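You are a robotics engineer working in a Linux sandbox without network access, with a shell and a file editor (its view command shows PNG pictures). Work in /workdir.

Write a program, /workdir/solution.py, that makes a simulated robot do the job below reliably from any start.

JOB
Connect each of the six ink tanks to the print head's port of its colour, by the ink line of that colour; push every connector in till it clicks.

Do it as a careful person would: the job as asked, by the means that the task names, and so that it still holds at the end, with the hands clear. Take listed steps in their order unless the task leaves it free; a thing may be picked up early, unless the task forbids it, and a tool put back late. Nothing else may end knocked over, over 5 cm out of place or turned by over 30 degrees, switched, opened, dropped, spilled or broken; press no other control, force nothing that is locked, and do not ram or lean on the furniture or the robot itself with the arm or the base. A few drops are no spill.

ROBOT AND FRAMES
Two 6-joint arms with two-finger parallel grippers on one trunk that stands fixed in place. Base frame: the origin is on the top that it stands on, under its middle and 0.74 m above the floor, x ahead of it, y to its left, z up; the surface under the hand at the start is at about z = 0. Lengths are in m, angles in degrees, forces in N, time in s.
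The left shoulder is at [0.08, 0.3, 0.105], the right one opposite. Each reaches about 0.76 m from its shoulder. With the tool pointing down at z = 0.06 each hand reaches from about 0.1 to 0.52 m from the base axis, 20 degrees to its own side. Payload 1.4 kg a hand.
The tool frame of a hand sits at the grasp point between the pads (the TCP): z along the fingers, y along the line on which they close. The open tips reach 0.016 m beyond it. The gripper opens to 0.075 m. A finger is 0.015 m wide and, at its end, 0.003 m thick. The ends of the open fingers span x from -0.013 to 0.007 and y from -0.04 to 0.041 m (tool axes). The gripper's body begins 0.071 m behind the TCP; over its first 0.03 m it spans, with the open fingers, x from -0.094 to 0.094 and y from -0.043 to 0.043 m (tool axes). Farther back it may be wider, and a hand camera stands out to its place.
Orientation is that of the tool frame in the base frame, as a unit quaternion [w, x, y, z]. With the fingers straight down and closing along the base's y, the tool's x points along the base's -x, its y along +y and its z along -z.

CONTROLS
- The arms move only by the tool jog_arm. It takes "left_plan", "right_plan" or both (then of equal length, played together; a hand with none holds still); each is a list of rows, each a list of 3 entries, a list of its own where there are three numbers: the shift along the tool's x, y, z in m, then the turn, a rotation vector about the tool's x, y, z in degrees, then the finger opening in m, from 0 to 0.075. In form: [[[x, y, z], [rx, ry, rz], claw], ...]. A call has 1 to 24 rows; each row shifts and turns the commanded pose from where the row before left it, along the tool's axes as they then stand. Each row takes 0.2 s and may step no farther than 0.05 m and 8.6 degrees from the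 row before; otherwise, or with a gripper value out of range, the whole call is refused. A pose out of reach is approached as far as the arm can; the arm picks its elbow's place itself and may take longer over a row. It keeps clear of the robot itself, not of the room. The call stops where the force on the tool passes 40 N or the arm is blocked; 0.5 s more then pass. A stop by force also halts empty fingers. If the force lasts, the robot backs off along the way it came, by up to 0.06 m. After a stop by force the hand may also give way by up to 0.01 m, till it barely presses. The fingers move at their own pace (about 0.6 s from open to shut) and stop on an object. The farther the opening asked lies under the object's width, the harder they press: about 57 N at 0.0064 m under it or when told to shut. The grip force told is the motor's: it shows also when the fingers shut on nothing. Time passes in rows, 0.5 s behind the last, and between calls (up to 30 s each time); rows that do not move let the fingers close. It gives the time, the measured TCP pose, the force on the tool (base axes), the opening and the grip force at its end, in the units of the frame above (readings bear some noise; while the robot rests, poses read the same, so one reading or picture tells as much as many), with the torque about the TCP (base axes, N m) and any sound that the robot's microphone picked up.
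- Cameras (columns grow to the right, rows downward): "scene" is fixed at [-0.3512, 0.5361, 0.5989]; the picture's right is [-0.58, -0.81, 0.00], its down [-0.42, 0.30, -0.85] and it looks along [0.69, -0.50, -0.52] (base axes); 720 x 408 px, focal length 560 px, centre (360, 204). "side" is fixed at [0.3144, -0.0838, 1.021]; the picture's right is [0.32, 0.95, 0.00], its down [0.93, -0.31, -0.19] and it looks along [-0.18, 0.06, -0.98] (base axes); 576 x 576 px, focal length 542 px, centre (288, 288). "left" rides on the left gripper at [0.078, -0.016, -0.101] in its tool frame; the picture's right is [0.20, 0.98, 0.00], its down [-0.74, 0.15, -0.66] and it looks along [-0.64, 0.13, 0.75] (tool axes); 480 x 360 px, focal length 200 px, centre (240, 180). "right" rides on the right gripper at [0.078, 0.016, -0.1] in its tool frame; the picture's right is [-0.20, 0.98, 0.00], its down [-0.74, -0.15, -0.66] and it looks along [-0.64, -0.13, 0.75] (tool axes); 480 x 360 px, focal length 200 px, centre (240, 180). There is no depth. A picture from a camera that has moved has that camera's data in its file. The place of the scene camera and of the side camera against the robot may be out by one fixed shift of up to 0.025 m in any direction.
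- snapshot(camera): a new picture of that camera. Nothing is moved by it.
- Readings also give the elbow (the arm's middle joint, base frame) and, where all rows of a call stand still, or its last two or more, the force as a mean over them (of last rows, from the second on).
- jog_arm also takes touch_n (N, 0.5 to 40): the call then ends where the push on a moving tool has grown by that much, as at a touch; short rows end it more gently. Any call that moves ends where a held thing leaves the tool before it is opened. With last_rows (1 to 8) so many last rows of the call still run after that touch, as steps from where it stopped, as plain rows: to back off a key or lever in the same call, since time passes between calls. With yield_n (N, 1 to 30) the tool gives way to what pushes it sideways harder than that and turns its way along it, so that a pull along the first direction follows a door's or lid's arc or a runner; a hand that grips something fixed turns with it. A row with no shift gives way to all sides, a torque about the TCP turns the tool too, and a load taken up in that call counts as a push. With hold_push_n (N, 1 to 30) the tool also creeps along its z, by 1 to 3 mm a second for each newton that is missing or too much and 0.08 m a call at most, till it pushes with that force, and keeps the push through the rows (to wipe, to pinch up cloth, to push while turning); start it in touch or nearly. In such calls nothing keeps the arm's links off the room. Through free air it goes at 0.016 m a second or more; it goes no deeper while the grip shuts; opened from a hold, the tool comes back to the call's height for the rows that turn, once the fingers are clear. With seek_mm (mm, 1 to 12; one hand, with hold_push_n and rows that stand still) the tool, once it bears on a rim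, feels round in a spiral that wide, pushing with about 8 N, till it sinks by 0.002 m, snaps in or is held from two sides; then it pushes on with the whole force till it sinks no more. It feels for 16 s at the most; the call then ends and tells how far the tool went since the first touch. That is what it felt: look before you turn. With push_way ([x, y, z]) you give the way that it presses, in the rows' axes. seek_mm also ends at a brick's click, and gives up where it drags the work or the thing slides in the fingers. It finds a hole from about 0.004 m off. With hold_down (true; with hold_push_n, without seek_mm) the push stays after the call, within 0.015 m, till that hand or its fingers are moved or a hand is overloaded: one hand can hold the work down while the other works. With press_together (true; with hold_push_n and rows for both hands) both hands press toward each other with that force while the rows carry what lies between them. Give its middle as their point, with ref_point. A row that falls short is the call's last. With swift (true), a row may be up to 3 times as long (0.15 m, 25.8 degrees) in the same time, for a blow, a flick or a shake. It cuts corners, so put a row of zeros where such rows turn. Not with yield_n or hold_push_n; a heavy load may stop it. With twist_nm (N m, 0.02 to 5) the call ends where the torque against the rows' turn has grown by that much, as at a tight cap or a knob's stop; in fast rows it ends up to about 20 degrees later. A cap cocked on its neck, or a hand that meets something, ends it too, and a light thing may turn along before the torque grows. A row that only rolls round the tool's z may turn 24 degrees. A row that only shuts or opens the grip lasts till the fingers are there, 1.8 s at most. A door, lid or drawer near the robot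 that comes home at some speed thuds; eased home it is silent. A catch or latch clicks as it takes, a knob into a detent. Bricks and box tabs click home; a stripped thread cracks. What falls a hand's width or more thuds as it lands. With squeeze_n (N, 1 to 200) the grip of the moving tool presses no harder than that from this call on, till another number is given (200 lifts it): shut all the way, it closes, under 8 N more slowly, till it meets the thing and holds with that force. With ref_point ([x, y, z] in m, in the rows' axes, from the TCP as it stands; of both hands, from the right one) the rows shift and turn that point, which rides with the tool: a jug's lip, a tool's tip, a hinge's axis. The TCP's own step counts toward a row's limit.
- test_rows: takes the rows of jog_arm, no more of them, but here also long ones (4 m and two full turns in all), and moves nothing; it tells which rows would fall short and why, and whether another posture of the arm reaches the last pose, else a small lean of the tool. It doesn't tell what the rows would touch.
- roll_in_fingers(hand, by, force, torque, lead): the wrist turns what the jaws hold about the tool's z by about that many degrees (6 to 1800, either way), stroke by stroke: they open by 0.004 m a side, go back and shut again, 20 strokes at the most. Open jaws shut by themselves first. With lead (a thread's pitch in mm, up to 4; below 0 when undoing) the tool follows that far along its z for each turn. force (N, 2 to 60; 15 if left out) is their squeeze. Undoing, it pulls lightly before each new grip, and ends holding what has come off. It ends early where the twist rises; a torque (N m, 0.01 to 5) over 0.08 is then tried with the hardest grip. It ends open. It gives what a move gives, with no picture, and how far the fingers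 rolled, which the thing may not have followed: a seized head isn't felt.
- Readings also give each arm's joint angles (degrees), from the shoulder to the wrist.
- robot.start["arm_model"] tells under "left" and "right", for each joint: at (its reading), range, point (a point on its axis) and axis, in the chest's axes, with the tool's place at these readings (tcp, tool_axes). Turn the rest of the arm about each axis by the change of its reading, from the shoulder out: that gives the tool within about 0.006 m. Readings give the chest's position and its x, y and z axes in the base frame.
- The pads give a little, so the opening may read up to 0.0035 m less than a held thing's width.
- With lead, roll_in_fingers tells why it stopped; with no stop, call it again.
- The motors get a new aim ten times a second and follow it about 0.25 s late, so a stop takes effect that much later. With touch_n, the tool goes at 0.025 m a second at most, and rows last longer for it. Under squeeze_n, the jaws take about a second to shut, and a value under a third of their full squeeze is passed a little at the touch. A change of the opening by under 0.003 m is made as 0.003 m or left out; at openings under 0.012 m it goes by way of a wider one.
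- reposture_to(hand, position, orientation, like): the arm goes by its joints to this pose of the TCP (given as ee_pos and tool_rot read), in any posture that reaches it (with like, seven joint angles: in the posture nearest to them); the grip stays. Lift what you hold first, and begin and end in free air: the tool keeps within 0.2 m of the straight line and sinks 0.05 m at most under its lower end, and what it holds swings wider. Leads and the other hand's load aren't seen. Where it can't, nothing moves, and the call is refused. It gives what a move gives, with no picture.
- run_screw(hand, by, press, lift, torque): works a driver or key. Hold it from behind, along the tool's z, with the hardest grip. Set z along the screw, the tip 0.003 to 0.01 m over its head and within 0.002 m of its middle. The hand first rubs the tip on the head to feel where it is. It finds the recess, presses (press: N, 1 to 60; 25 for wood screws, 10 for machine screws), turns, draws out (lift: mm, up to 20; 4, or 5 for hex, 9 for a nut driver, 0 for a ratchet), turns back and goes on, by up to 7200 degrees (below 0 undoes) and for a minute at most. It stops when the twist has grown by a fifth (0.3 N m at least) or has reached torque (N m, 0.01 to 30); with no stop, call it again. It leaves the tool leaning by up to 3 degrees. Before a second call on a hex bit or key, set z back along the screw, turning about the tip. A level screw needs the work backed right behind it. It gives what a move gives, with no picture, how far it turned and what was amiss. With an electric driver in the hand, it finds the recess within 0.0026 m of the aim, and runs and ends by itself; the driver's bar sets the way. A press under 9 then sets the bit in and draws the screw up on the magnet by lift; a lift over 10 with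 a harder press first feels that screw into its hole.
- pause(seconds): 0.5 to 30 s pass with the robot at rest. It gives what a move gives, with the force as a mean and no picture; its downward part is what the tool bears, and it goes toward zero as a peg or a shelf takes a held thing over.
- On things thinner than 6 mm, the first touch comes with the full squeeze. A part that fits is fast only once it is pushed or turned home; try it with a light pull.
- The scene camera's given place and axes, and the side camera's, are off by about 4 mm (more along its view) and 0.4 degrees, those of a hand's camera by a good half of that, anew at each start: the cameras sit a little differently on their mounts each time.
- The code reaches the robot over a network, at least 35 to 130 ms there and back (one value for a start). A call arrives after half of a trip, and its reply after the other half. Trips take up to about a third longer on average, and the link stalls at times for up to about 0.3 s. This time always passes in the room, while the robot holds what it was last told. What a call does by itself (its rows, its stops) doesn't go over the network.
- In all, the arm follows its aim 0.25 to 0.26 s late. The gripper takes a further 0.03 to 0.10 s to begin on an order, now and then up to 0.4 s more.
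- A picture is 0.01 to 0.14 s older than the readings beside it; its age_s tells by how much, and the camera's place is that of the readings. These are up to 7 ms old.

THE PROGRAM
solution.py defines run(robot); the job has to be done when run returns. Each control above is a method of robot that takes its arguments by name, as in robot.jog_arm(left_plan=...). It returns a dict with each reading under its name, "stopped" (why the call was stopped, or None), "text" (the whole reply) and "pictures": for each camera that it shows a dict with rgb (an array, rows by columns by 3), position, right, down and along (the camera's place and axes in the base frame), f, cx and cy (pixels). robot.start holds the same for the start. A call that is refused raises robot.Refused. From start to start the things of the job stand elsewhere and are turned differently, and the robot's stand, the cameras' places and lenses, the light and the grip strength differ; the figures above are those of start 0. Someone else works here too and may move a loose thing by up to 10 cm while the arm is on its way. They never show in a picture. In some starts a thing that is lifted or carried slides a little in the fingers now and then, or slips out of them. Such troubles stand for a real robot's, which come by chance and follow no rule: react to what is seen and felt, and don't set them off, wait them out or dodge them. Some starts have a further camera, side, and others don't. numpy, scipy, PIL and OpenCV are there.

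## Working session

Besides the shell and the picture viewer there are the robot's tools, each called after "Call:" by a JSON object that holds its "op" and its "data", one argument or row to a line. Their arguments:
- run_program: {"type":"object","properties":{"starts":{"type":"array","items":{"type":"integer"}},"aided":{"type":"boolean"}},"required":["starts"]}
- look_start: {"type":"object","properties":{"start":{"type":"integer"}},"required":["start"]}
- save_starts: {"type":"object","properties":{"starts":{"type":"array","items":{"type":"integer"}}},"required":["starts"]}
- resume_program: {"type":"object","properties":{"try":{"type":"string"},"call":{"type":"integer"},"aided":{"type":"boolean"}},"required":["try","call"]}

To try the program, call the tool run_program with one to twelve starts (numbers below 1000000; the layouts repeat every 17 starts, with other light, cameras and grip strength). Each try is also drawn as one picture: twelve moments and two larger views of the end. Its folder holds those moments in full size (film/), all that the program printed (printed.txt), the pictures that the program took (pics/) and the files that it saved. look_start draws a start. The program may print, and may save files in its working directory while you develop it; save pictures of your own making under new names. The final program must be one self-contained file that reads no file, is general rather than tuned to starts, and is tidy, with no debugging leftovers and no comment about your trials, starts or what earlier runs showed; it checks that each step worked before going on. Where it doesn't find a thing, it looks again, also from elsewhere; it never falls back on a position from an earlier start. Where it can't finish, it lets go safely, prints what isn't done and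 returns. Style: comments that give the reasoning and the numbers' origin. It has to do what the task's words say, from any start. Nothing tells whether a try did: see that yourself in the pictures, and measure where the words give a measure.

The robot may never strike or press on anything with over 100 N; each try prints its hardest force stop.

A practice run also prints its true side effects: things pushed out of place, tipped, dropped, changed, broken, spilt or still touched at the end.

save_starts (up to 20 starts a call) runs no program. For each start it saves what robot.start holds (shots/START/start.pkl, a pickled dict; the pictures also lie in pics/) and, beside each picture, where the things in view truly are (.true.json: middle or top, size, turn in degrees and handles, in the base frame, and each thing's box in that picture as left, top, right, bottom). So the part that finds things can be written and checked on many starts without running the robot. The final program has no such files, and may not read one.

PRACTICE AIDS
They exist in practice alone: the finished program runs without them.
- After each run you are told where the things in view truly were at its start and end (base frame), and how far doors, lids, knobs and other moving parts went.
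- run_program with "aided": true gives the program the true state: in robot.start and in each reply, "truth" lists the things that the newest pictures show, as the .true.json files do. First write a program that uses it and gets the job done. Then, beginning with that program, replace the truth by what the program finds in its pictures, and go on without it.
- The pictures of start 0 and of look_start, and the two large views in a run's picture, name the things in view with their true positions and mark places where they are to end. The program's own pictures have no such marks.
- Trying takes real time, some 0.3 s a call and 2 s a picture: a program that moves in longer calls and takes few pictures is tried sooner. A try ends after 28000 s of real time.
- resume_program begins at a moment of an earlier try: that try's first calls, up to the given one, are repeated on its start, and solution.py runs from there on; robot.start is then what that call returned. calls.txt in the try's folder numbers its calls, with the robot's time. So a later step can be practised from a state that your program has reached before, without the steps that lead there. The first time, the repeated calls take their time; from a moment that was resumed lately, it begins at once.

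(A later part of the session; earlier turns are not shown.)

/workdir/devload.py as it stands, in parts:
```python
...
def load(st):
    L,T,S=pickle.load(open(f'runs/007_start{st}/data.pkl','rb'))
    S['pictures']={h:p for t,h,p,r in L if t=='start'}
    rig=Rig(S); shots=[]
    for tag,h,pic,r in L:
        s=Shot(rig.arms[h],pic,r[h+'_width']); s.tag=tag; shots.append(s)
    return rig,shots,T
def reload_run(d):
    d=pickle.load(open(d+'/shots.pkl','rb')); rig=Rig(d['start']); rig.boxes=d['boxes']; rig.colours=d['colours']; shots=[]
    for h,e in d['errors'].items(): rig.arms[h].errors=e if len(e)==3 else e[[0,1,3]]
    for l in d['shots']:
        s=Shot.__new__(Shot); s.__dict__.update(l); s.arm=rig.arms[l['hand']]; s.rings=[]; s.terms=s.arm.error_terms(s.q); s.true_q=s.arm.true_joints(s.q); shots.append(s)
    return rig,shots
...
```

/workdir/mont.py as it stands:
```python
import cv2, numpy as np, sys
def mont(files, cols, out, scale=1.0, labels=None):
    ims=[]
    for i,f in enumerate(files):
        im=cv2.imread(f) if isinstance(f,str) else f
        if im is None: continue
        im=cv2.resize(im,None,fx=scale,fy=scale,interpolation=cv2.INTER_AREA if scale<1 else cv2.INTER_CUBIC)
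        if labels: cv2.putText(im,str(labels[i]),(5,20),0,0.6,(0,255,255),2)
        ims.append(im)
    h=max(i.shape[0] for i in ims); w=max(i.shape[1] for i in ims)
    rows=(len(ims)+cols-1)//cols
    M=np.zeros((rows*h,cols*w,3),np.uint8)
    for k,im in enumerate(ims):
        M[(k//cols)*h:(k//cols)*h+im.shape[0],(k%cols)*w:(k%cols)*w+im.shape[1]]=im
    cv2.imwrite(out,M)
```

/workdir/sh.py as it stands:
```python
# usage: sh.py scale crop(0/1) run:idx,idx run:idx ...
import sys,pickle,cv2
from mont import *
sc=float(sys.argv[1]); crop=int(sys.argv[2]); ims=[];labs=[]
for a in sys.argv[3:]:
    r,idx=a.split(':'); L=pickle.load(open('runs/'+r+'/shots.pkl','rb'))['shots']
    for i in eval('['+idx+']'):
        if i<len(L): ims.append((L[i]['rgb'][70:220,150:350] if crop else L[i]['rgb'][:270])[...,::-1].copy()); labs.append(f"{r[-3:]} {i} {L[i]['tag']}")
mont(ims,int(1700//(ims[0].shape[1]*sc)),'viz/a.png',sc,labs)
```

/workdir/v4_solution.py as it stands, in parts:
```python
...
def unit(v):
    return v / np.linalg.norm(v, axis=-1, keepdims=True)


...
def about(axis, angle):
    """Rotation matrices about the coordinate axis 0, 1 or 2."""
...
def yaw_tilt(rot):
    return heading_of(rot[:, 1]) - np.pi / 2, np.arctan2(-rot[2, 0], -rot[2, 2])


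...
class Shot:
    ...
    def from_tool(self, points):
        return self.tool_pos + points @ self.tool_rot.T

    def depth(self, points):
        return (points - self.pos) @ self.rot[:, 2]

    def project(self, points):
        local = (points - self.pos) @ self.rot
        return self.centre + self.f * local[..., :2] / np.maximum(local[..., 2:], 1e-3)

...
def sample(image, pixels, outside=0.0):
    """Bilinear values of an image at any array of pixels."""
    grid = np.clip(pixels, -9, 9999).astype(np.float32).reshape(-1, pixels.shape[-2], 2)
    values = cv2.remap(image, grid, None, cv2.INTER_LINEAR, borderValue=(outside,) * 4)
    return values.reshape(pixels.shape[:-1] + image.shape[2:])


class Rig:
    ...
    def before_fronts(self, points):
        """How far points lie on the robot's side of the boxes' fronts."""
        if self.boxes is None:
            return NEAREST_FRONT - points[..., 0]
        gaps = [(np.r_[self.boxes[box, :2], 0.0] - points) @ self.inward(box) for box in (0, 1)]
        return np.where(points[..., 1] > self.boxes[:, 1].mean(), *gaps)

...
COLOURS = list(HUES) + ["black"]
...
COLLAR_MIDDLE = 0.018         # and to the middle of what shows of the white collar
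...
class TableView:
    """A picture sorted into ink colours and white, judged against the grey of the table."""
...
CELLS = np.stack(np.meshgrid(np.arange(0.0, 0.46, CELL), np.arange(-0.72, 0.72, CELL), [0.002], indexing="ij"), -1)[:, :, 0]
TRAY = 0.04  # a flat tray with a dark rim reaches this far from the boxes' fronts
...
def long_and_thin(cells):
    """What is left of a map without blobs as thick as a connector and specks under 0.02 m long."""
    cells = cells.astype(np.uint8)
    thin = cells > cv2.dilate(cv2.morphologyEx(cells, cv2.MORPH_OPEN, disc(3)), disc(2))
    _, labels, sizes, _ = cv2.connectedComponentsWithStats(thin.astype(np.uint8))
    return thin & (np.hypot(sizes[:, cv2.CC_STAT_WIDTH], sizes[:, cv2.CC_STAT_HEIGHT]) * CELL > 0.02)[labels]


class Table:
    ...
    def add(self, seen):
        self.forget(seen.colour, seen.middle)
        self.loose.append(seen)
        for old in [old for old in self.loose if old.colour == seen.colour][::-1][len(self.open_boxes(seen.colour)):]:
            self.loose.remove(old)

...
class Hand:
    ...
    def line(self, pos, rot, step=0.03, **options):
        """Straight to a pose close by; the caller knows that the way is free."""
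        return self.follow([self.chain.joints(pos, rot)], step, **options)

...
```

View /workdir/viz/a.png

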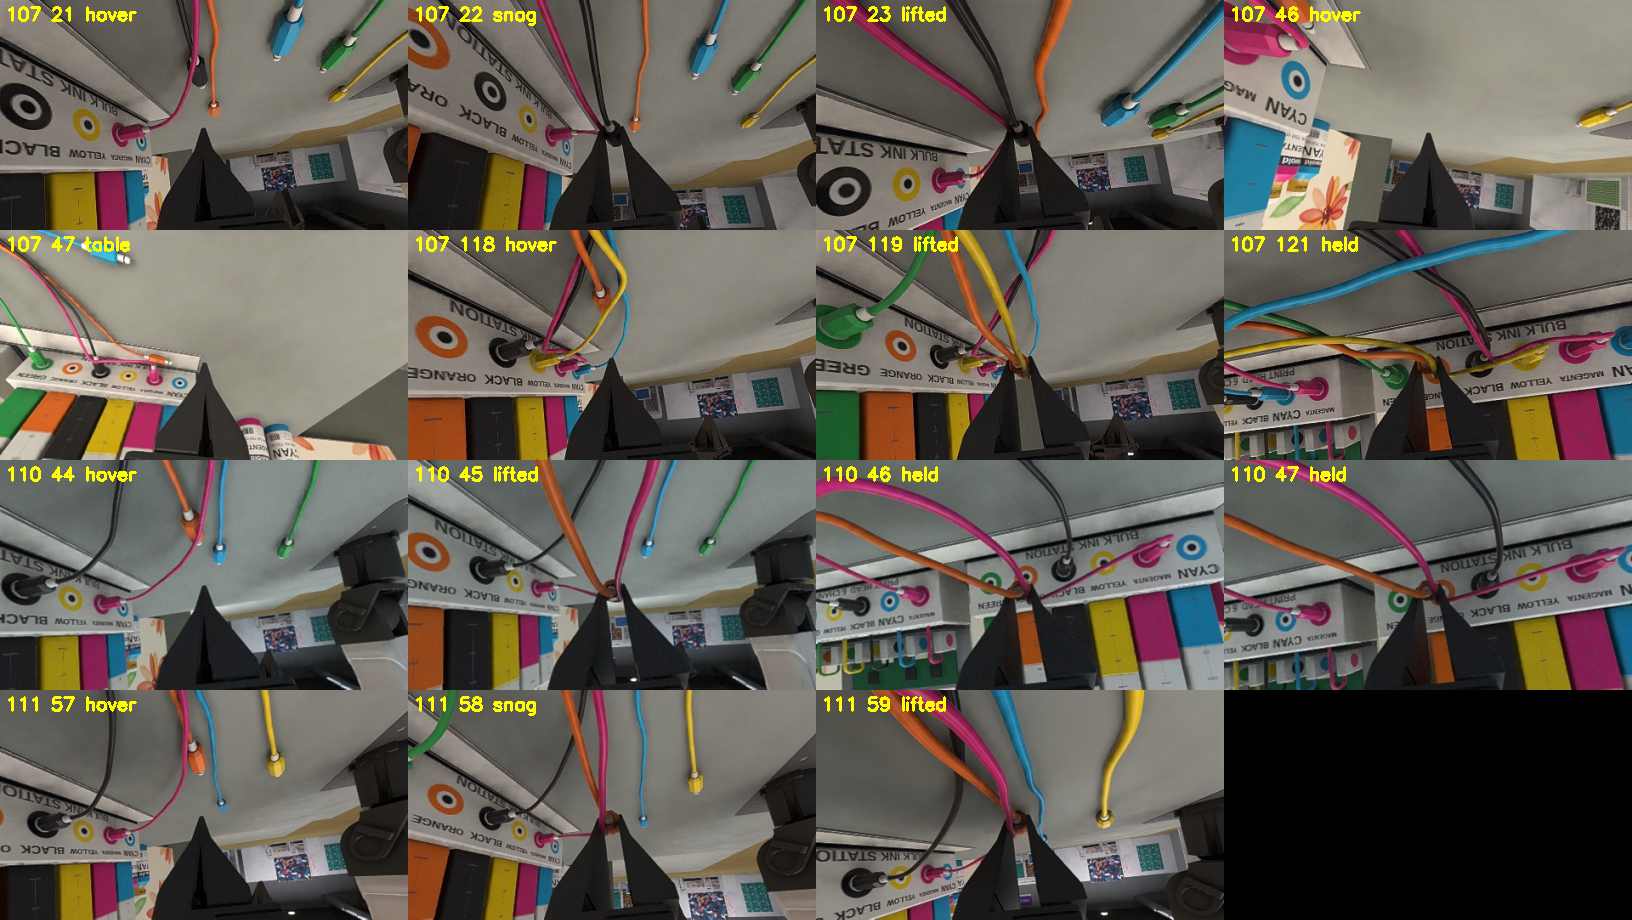

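```bash
cd /workdir && cat > t28.py <<'EOF'
exec(open('devload.py').read())
def stow(view, colour, middle, axis):
    shot=view.shot
    collar=shot.project(shot.from_tool(middle-COLLAR_MIDDLE*axis))
    rows,cols=np.indices(view.clear.shape)
    away=np.hypot(cols-collar[0],rows-collar[1])
    res={}
    for other,ink in view.inks.items():
        if other==colour: continue
        if other=='black': ink=ink*(view.relative.max(2)<0.55)
        solid=((ink>0.5)&view.clear).astype(np.uint8)
        half=cv2.distanceTransform(solid,cv2.DIST_L2,5)
        # the thickest point on each of several arcs
        arcs=[half[(np.abs(away-r)<1)&(rows<collar[1])&(np.abs(cols-collar[0])<0.5*r+14)].max() for r in (18,24,30,40,50,60)]
        res[other]=np.array(arcs)
    return res
out=[]
for r in sys.argv[1:]:
    rig,shots=reload_run('runs/'+r)
    for i,s in enumerate(shots):
        if s.tag=='lifted' and s.tool_pos[2]>0.04 or s.tag=='snag' and shots[i+1].tag=='lifted':
            t=s if s.tag=='lifted' else shots[i+1]
            res=stow(TableView(rig,s),t.colour,*t.held)
            c=max(res,key=lambda c:np.sort(res[c])[1])
            out.append((np.sort(res[c])[1],r[-3:],i,t.colour,c,res[c].round(1),round(np.degrees(yaw_tilt(s.tool_rot)[1])),round(s.tool_pos[2],3)))
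for o in sorted(out,key=lambda o:-o[0])[:30]: print(*o)
print(len(out))
EOF
python3 t28.py $(cd runs; ls -d 016_start*)
```

```text
5.0 111 88 yellow magenta [6. 5. 5. 6. 6. 6.] 42 0.089
4.3938 111 58 orange magenta [4.  4.4 5.  5.  5.  5. ] 32 0.092
4.1969 107 119 orange yellow [4.  4.2 4.4 5.  5.2 5.2] 43 0.086
4.1969 111 80 orange magenta [4.  4.2 4.4 5.  5.  5.2] 43 0.089
3.5969 107 22 black magenta [3.2 3.6 3.6 3.6 4.  4. ] 31 0.087
3.5969 112 40 orange magenta [0.  3.6 3.6 4.2 4.2 5. ] 43 0.087
3.0 110 52 orange magenta [1.4 3.2 3.  3.  3.  4. ] 42 0.087
3.0 117 40 orange black [3.  3.  3.  4.  3.6 3.6] 42 0.087
2.8 107 125 orange yellow [1.4 2.8 3.  2.8 3.2 3.2] 42 0.087
2.1969 106 62 yellow cyan [2.2 2.8 1.  2.2 2.2 2.2] 42 0.09
2.1969 107 43 black orange [2.  2.2 2.8 5.8 3.6 4.2] 42 0.087
2.1969 110 45 orange magenta [2.  2.2 4.  4.2 4.4 5. ] 45 0.094
2.1969 111 17 green cyan [2.2 2.  2.2 2.2 2.2 2.2] 43 0.086
2.1969 111 40 black yellow [2.2 2.2 2.2 2.8 2.8 2.8] 42 0.085
2.0 102 17 black magenta [4.2 2.  2.  2.2 2.2 2.8] 42 0.086
2.0 104 17 black magenta [4.2 2.  2.2 2.  2.  2. ] 43 0.086
2.0 109 48 cyan green [2.  2.  2.  2.  2.2 2.2] 0 0.093
2.0 113 41 orange magenta [1.4 2.  2.  2.  2.  2.2] 43 0.089
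2.0 113 50 cyan orange [0.  2.  2.  2.2 2.8 2.8] 43 0.088
2.0 115 23 black orange [4.  2.2 2.  2.  2.  2. ] 43 0.085
2.0 115 49 orange green [1.  6.  7.6 3.  2.  2.2] 0 0.09
2.0 117 35 orange cyan [2.  3.  0.  2.  2.  2.2] 42 0.089
2.0 117 44 green cyan [2.8 4.2 1.4 2.  2.2 2. ] 43 0.089
2.0 118 17 black magenta [3.6 1.  2.  2.  2.  2.2] 43 0.089
1.4 110 26 black magenta [1.4 1.4 1.4 2.  1.4 2. ] 43 0.086
1.4 111 27 magenta black [1.4 1.  2.  2.  2.  2. ] 42 0.086
1.4 112 26 black magenta [0.  1.4 2.  2.2 2.  2.2] 43 0.087
1.4 112 77 cyan orange [1.4 2.  2.  1.4 2.  1. ] 42 0.088
1.4 113 17 magenta black [1.4 2.  1.  1.4 1.4 1.4] 43 0.086
1.4 113 36 orange black [1.4 1.4 1.4 1.4 1.4 2. ] 43 0.088
184
```

```bash
cd /workdir && python3 sh.py 0.85 0 016_start111:87,88,89,90,79,80,81,82 016_start112:39,40,41 016_start117:40,41 016_start110:52,53 016_start107:125
```

```text
(no output)
```

View /workdir/viz/a.png

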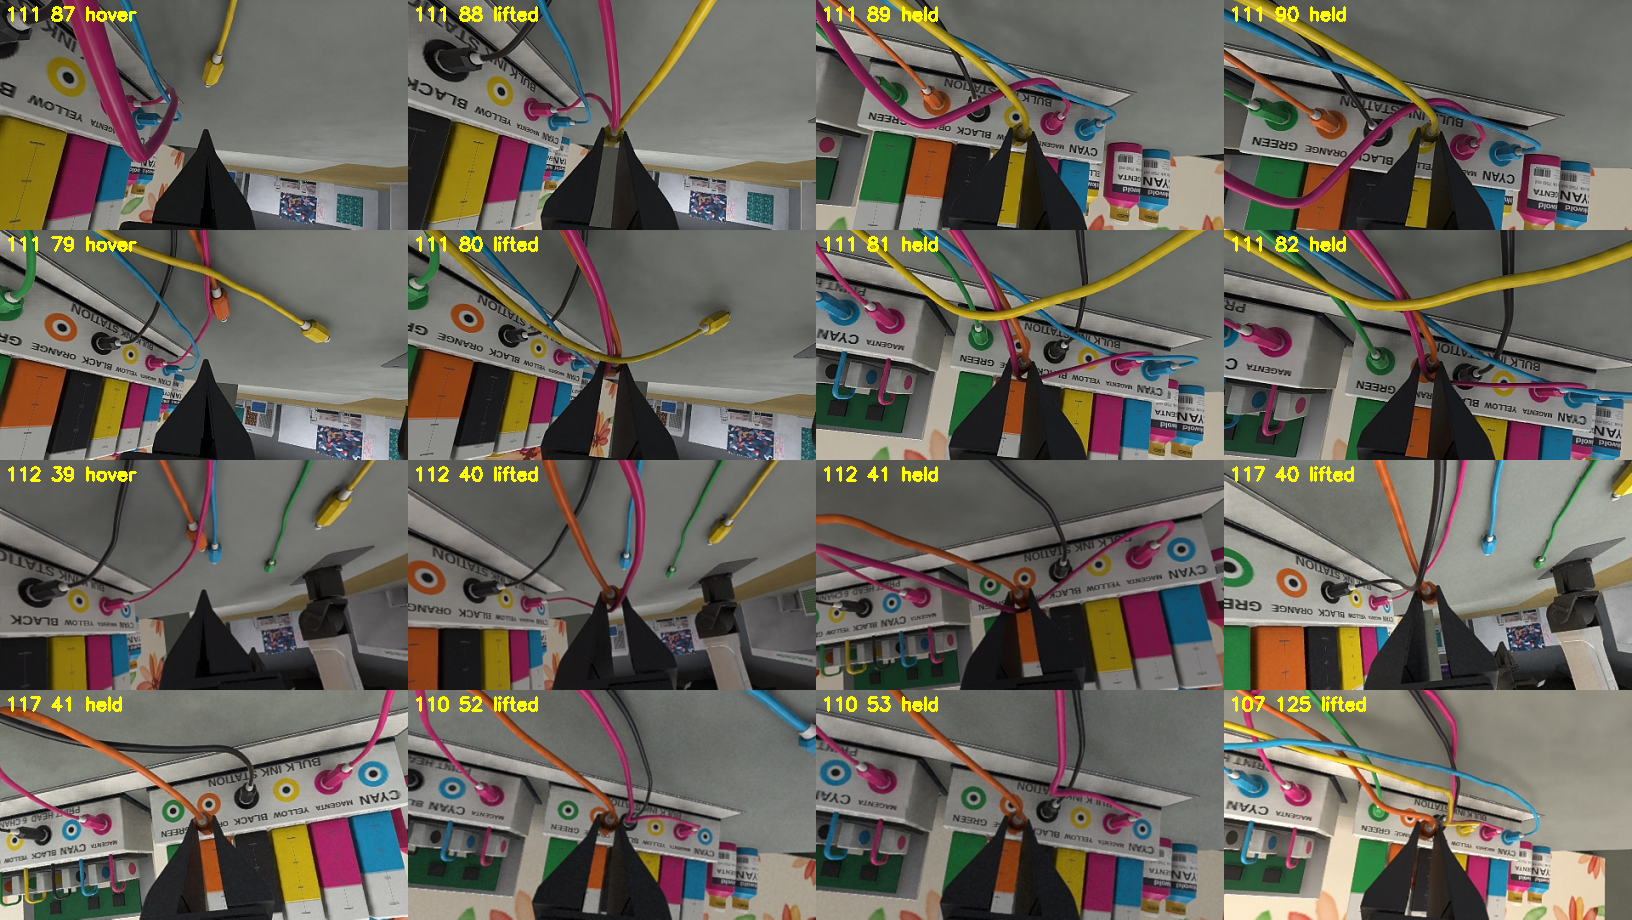

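```bash
cd /workdir && for s in 107 110 111 112; do python3 lg.py runs/016_start$s | grep -v "^seat" | sed -E 's/<entered[^>]*>//g; s/\|s.*( OK)$/\1/; s/ \|s.*//; s/\(\[|\]\)//g; s/ t [0-9]+//' | cut -c1-130; done
```

```text
== runs/016_start107
boxes [0.438 0.171 0.024 0.445 -0.157 0.023] 12 loose 0 [4.9 -0.2 -0.5] [1.8 -0.9 -1.6]
magenta 0 plug rank -1.4 cost 1.6 [0.370 0.214] 90 ('l', -16., 43.) tg 0.0 # 16  OK
black 0 plug rank 1.0 cost 1.0 [0.331 0.203] 90 ('r', 0., 43.) tg 1.0 # 21
green 0 plug rank 1.2 cost 1.0 [0.204 0.214] 92 ('r', 0., 43.) tg 0.0 # 28  OK
magenta 1 plug rank 1.7 cost 1.0 [0.361 -0.198] -85 ('l', 0., 43.) tg 0.0 # 33  OK
black 1 plug rank 1.6 cost 0.8 [0.322 -0.302] -93 ('r', 8., 43.) tg 0.0 # 37  OK
black 0 plug rank 0.4 cost 4.1 [0.327 0.223] 84 ('l', -16., 43.) tg 1.0 # 42  OK
orange 0 plug rank 1.6 cost 0.0 [0.325 0.300] 83 ('l', 0., 43.) tg 0.0 # 46
NOT FOUND orange
green 1 plug rank 2.0 cost 0.8 [0.222 -0.321] -85 ('r', 8., 43.) tg 0.0 # 59  OK
yellow 1 move rank 1.1 cost 4.2 [0.193 -0.169] -84 ('r', 180., 0.) (0.2 , -0.349, -90) tg 0.6 # 63
yellow 1 plug rank 1.5 cost 0.8 [0.198 -0.347] -90 ('r', 8., 43.) tg 0.0 # 67  OK
yellow 0 move rank 1.0 cost 4.5 [0.169 0.182] 95 ('l', 180., 0.) (0.3 , 0.242, 60) tg 0.0 # 72
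yellow 0 plug rank -0.8 cost 1.6 [0.3 0.241] 82 ('l', -16., 43.) tg 0.0 # 75  OK
cyan 0 move rank 1.9 cost 3.8 [0.265 0.178] 85 ('l', 0., 0.) (0.3 , 0.268, 75) tg 0.0 # 79
cyan 0 plug rank 1.2 cost 0.0 [0.301 0.268] 74 ('l', 0., 43.) tg 0.0 # 83  OK
cyan 1 plug rank 0.5 cost 1.0 [0.260 -0.136] -85 ('l', 0., 43.) tg 1.0 # 88  OK
pull orange ('left', 0., 0., 0.295, 0.087, 0.002, 53, -0.11, 0. , 0.) d-0. d1.3 g3.4 <SNAG [2, 7, 19] [8.9, -0.2, 0.9]>
NOT FOUND orange
pull orange ('left', 0., 0., 0.348, 0.132, 0.002, -144, -0.11, 0. , 0.) d0.3 d0.1 g1.7 <SNAG [4, 4, 6, 17, 29] [13.6, 1.7, 0.9]>
orange 1 plug rank 0.5 cost 2.4 [0.294 -0.211] -88 ('r', 24., 43.) tg 0.6 # 112  OK
orange 0 plug rank -1.4 cost 1.0 [0.337 0.161] 82 ('r', 0., 43.) tg 1.0 # 118
orange 0 plug rank -1.0 cost 2.5 [0.367 0.104] 10 ('l', 0., 43.) tg 1.0 # 124  OK
== runs/016_start110
boxes [0.446 0.160 -0.023 0.438 -0.169 -0.024] 12 loose 0 [-0.1 3.8 0.3] [-2. -1.8 1.]
magenta 0 plug rank 0.2 cost 0.8 [0.353 0.278] 91 ('l', -8., 43.) tg 0.0 # 16  OK
magenta 1 plug rank -0.7 cost 0.8 [0.365 -0.199] -81 ('r', 8., 43.) tg 1.0 # 21  OK
black 0 plug rank -0.6 cost 1.0 [0.326 0.149] 92 ('r', 0., 43.) tg 1.0 # 25  OK
black 1 plug rank -0.9 cost 0.0 [0.363 -0.287] -79 ('r', 0., 43.) tg 0.0 # 31  OK
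orange 1 move rank -1.0 cost 3.9 [0.298 -0.165] -92 ('r', 180., 0.) (0.32 , -0.315, -90) tg 0.0 # 35
orange 1 plug rank 0.5 cost 0.0 [0.319 -0.311] -87 ('r', 0., 43.) tg 0.0 # 39  OK
orange 0 plug rank -0.2 cost 1.0 [0.290 0.157] 87 ('r', 0., 43.) tg 1.0 # 44
orange 0 plug rank -3.0 cost 0.0 [0.374 0.091] 2 ('l', 0., 43.) tg 0.0 # 51  OK
green 0 plug rank 1.3 cost 1.0 [0.192 0.252] 92 ('r', 0., 43.) tg 0.0 # 55  OK
cyan 0 plug rank 0.4 cost 1.6 [0.279 0.222] 81 ('l', -16., 43.) tg 0.0 # 60  OK
cyan 1 plug rank -0.7 cost 1.0 [0.258 -0.139] -89 ('l', 0., 43.) tg 0.0 # 65  OK
green 1 plug rank 1.0 cost 0.8 [0.216 -0.307] -80 ('r', 8., 43.) tg 1.0 # 69
yellow 1 plug rank 1.5 cost 0.0 [0.217 -0.377] -80 ('r', 0., 43.) tg 0.0 # 70  OK
yellow 0 move rank 0.0 cost 5.3 [0.123 0.164] 107 ('l', 180., -15.) (0.28 , 0.224, 45) tg 0.0 # 77
yellow 0 plug rank 0.0 cost 1.6 [0.279 0.226] 81 ('l', -16., 43.) tg 0.0 # 80  OK
green 1 move rank 2.0 cost 4.6 [0.215 -0.303] -88 ('r', 0., 0.) (0.28 , -0.363, -90) tg 1.0 # 84
green 1 plug rank 0.0 cost 0.0 [0.280 -0.362] -89 ('r', 0., 43.) tg 0.0 # 87  OK
== runs/016_start111
boxes [0.426 0.219 0.007 0.430 -0.110 0.011] 12 loose 0 [-0.6 -0.7 1.8] [-1.2 0.3 -2.]
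green 0 plug rank 1.1 cost 1.0 [0.202 0.247] 85 ('r', 0., 43.) tg 0.0 # 16  OK
magenta 0 plug rank 0.8 cost 2.4 [0.357 0.362] 88 ('l', -24., 43.) tg 0.0 # 21  OK
magenta 1 plug rank 0.0 cost 0.0 [0.354 -0.136] -91 ('l', 0., 43.) tg 1.0 # 26  OK
yellow 1 plug rank 0.5 cost 1.0 [0.139 -0.152] -103 ('l', 0., 43.) tg 0.0 # 30  OK
black 0 move rank -0.3 cost 4.0 [0.301 0.224] 97 ('l', 0., 0.) (0.32 , 0.374, 90) tg 1.0 # 35
black 1 plug rank -0.4 cost 1.0 [0.349 -0.124] -87 ('l', 0., 43.) tg 1.0 # 39  OK
black 0 plug rank -0.2 cost 0.0 [0.306 0.344] 76 ('l', 0., 43.) tg 0.0 # 44  OK
orange 1 move rank 0.1 cost 3.6 [0.292 -0.203] -89 ('r', 0., 0.) (0.32 , -0.263, -75) tg 0.0 # 48
orange 1 plug rank 0.5 cost 0.0 [0.319 -0.262] -75 ('r', 0., 43.) tg 0.0 # 52  OK
orange 0 plug rank 0.1 cost 1.0 [0.258 0.200] 85 ('r', 0., 43.) tg 1.0 # 57
cyan 0 plug rank 1.5 cost 0.0 [0.253 0.347] 88 ('l', 0., 43.) tg 0.0 # 61  OK
cyan 1 plug rank 1.8 cost 1.0 [0.240 -0.083] -92 ('l', 0., 43.) tg 1.0 # 66  OK
green 1 move rank 0.0 cost 5.5 [0.161 -0.278] -104 ('l', 0., 40.) (0.22 , -0.278, -45) tg 0.0 # 70
green 1 plug rank 0.0 cost 0.8 [0.221 -0.277] -73 ('r', 8., 43.) tg 0.0 # 74  OK
yellow 0 move rank 1.0 cost 4.4 [0.182 0.246] 103 ('l', 180., 0.) (0.32 , 0.306, 75) tg 0.0 # 78
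orange 0 plug rank 0.7 cost 4.9 [0.266 0.185] 81 ('l', -24., 43.) tg 1.0 # 79  OK
yellow 0 move rank 1.0 cost 8.6 [0.184 0.255] 125 ('r', 0., 40.) (0.28 , 0.255, 45) tg 0.0 # 83
yellow 0 move rank 2.0 cost 10.8 [0.213 0.242] 150 ('l', 180., -15.) (0.32 , 0.272, 45) tg 0.0 # 84
yellow 0 plug rank -1.5 cost 0.0 [0.321 0.283] 66 ('l', 0., 43.) tg 0.0 # 87  OK
== runs/016_start112
boxes [0.431 0.067 0.009 0.435 -0.262 0.011] 12 loose 0 [1.6 0.3 -1.1] [4.6 -0.1 -4.]
magenta 0 plug rank -1.9 cost 1.8 [0.363 0.091] 89 ('r', -8., 43.) tg 0.0 # 16  OK
magenta 1 plug rank 0.5 cost 0.0 [0.344 -0.292] -79 ('r', 0., 43.) tg 0.0 # 21  OK
black 0 plug rank 0.6 cost 1.0 [0.319 0.089] 93 ('r', 0., 43.) tg 0.0 # 25  OK
black 1 plug rank 0.4 cost 0.0 [0.277 -0.391] -92 ('r', 0., 43.) tg 0.0 # 30  OK
orange 1 plug rank 0.8 cost 0.0 [0.302 -0.275] -79 ('r', 0., 43.) tg 1.0 # 34  OK
orange 0 plug rank -0.1 cost 0.0 [0.272 0.059] 90 ('r', 0., 43.) tg 1.0 # 39  OK
green 1 plug rank 1.5 cost 0.8 [0.207 -0.323] -88 ('r', 8., 43.) tg 1.0 # 43  OK
green 0 plug rank 0.0 cost 0.0 [0.204 0.071] 98 ('r', 0., 43.) tg 0.0 # 48  OK
yellow 0 plug rank 0.5 cost 1.0 [0.147 0.074] 90 ('r', 0., 43.) tg 0.0 # 52  OK
yellow 1 move rank 0.0 cost 4.4 [0.168 -0.302] -103 ('r', 180., -15.) (0.28 , -0.332, -75) tg 0.0 # 57
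yellow 1 plug rank -0.4 cost 0.0 [0.281 -0.330] -77 ('r', 0., 43.) tg 0.0 # 60  OK
cyan 0 move rank 0.2 cost 4.1 [0.261 0.105] 85 ('l', 180., 0.) (0.28 , 0.105, 30) tg 0.0 # 64
cyan 0 plug rank -0.3 cost 0.0 [0.278 0.107] 40 ('l', 0., 43.) tg 0.0 # 68  OK
cyan 1 move rank -0.1 cost 4.6 [0.233 -0.235] -93 ('r', 0., 0.) (0.22 , -0.205, -15) tg 0.0 # 73
cyan 1 plug rank 0.0 cost 0.8 [0.218 -0.206] -52 ('r', 8., 43.) tg 0.0 # 76  OK
```

```bash
cd /workdir && python3 sh.py 0.85 0 "016_start107:*range(25,45)"
```

```text
(no output)
```

View /workdir/viz/a.png

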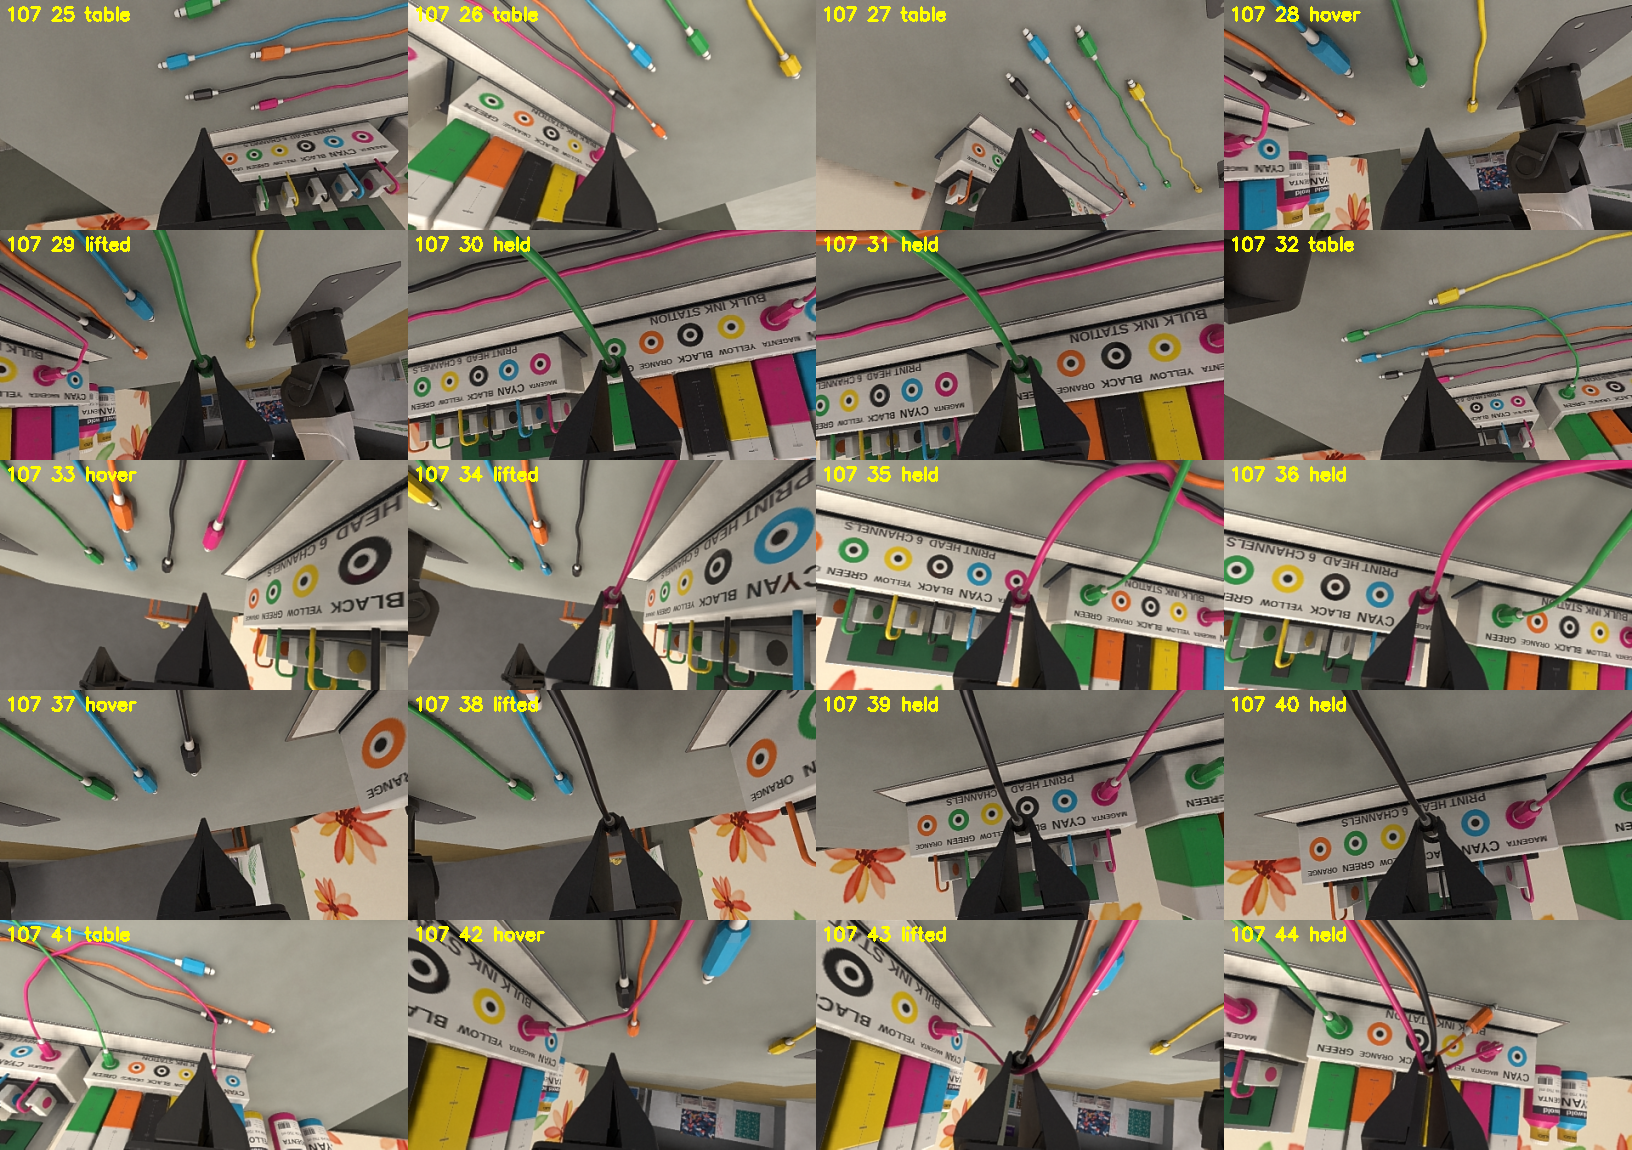

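```bash
cd /workdir && cat > t29.py <<'EOF'
exec(open('devload.py').read())
import re
data=[]
for r in sys.argv[1:]:
    rig,shots=reload_run('runs/'+r); rig.tanks=0
    ev=[]; idx=0; cur=None
    for l in open('runs/'+r+'/dev.txt'):
        m=re.match(r" choose (\w+) (\d) (\w+) .*# (\d+)",l)
        if m: ev.append([int(m[4]),m[1],int(m[2]),False])
        if l.startswith(' PLUGGED'): ev[-1][3]=True
    c0=np.r_[rig.boxes[:,:2].mean(0),0]; R=about(2,-rig.boxes[:,2].mean())
    state={c:set() for c in COLOURS}; pend=None; k=0; far={}
    for i,s in enumerate(shots):
        while k<len(ev) and ev[k][0]<=i:
            pend=ev[k]; k+=1
        if s.tag=='held' and pend and pend[3]: state[pend[1]].add(pend[2])
        if s.tag in('table','hover','final'):
            view=TableView(rig,s); px=s.project(CELLS)
            fresh=((sample(view.on_table.astype(np.float32),px)>0.99)&(s.depth(CELLS)>0.03)&(unit(s.pos-CELLS)[...,2]>0.7)&(rig.before_fronts(CELLS)>TRAY))
            for c in COLOURS:
                if state[c]:
                    ink=view.inks[c]*(view.relative.max(2)<0.55 if c=='black' else 1)
                    m=long_and_thin(sample(ink.astype(np.float32),px)>0.4)&fresh
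                    data.append((r,c,tuple(sorted(state[c])),i,(CELLS[m]-c0)@R.T))
pickle.dump(data,open('hoses.pkl','wb'))
EOF
python3 t29.py $(cd runs; ls -d 016_start* 012_start*) && cat > t30.py <<'EOF'
import pickle,numpy as np,cv2
D=pickle.load(open('hoses.pkl','rb')); runs=sorted({d[0] for d in D}); rng=np.random.default_rng(1); col={r:rng.integers(0,200,3).tolist() for r in runs}
C=['magenta','black','orange','cyan','green','yellow']; S=[(0,),(1,),(0,1)]
k=700; W,H=int(0.8*k),int(0.3*k); im=np.full((H*6,W*3,3),255,np.uint8)
def P(i,j,p): return np.c_[j*W+(0.4-p[:,1])*k,i*H-p[:,0]*k].astype(int)
for i in range(6):
    for j in range(3):
        for x in np.arange(0,0.3,0.05): cv2.line(im,(j*W,int(i*H+x*k)),(j*W+W,int(i*H+x*k)),(225,)*3 if x else (0,0,0))
        for y in np.arange(0,0.8,0.1): cv2.line(im,(int(j*W+y*k),i*H),(int(j*W+y*k),i*H+H),(225,)*3 if y else (0,0,0))
        cv2.putText(im,f'{C[i]} {S[j]}',(j*W+5,i*H+15),0,0.5,(0,0,0))
for r,c,s,i,p in D:
    p=p[(np.abs(p[:,1])<0.399)&(p[:,0]>-0.299)]
    q=P(C.index(c),S.index(s),p); im[q[:,1],q[:,0]]=col[r]
import os
if os.path.exists('hose_overlay.py'): exec(open('hose_overlay.py').read())
cv2.imwrite('viz/a.png',im)
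EOF
python3 t30.py
```

```text
(no output)
```

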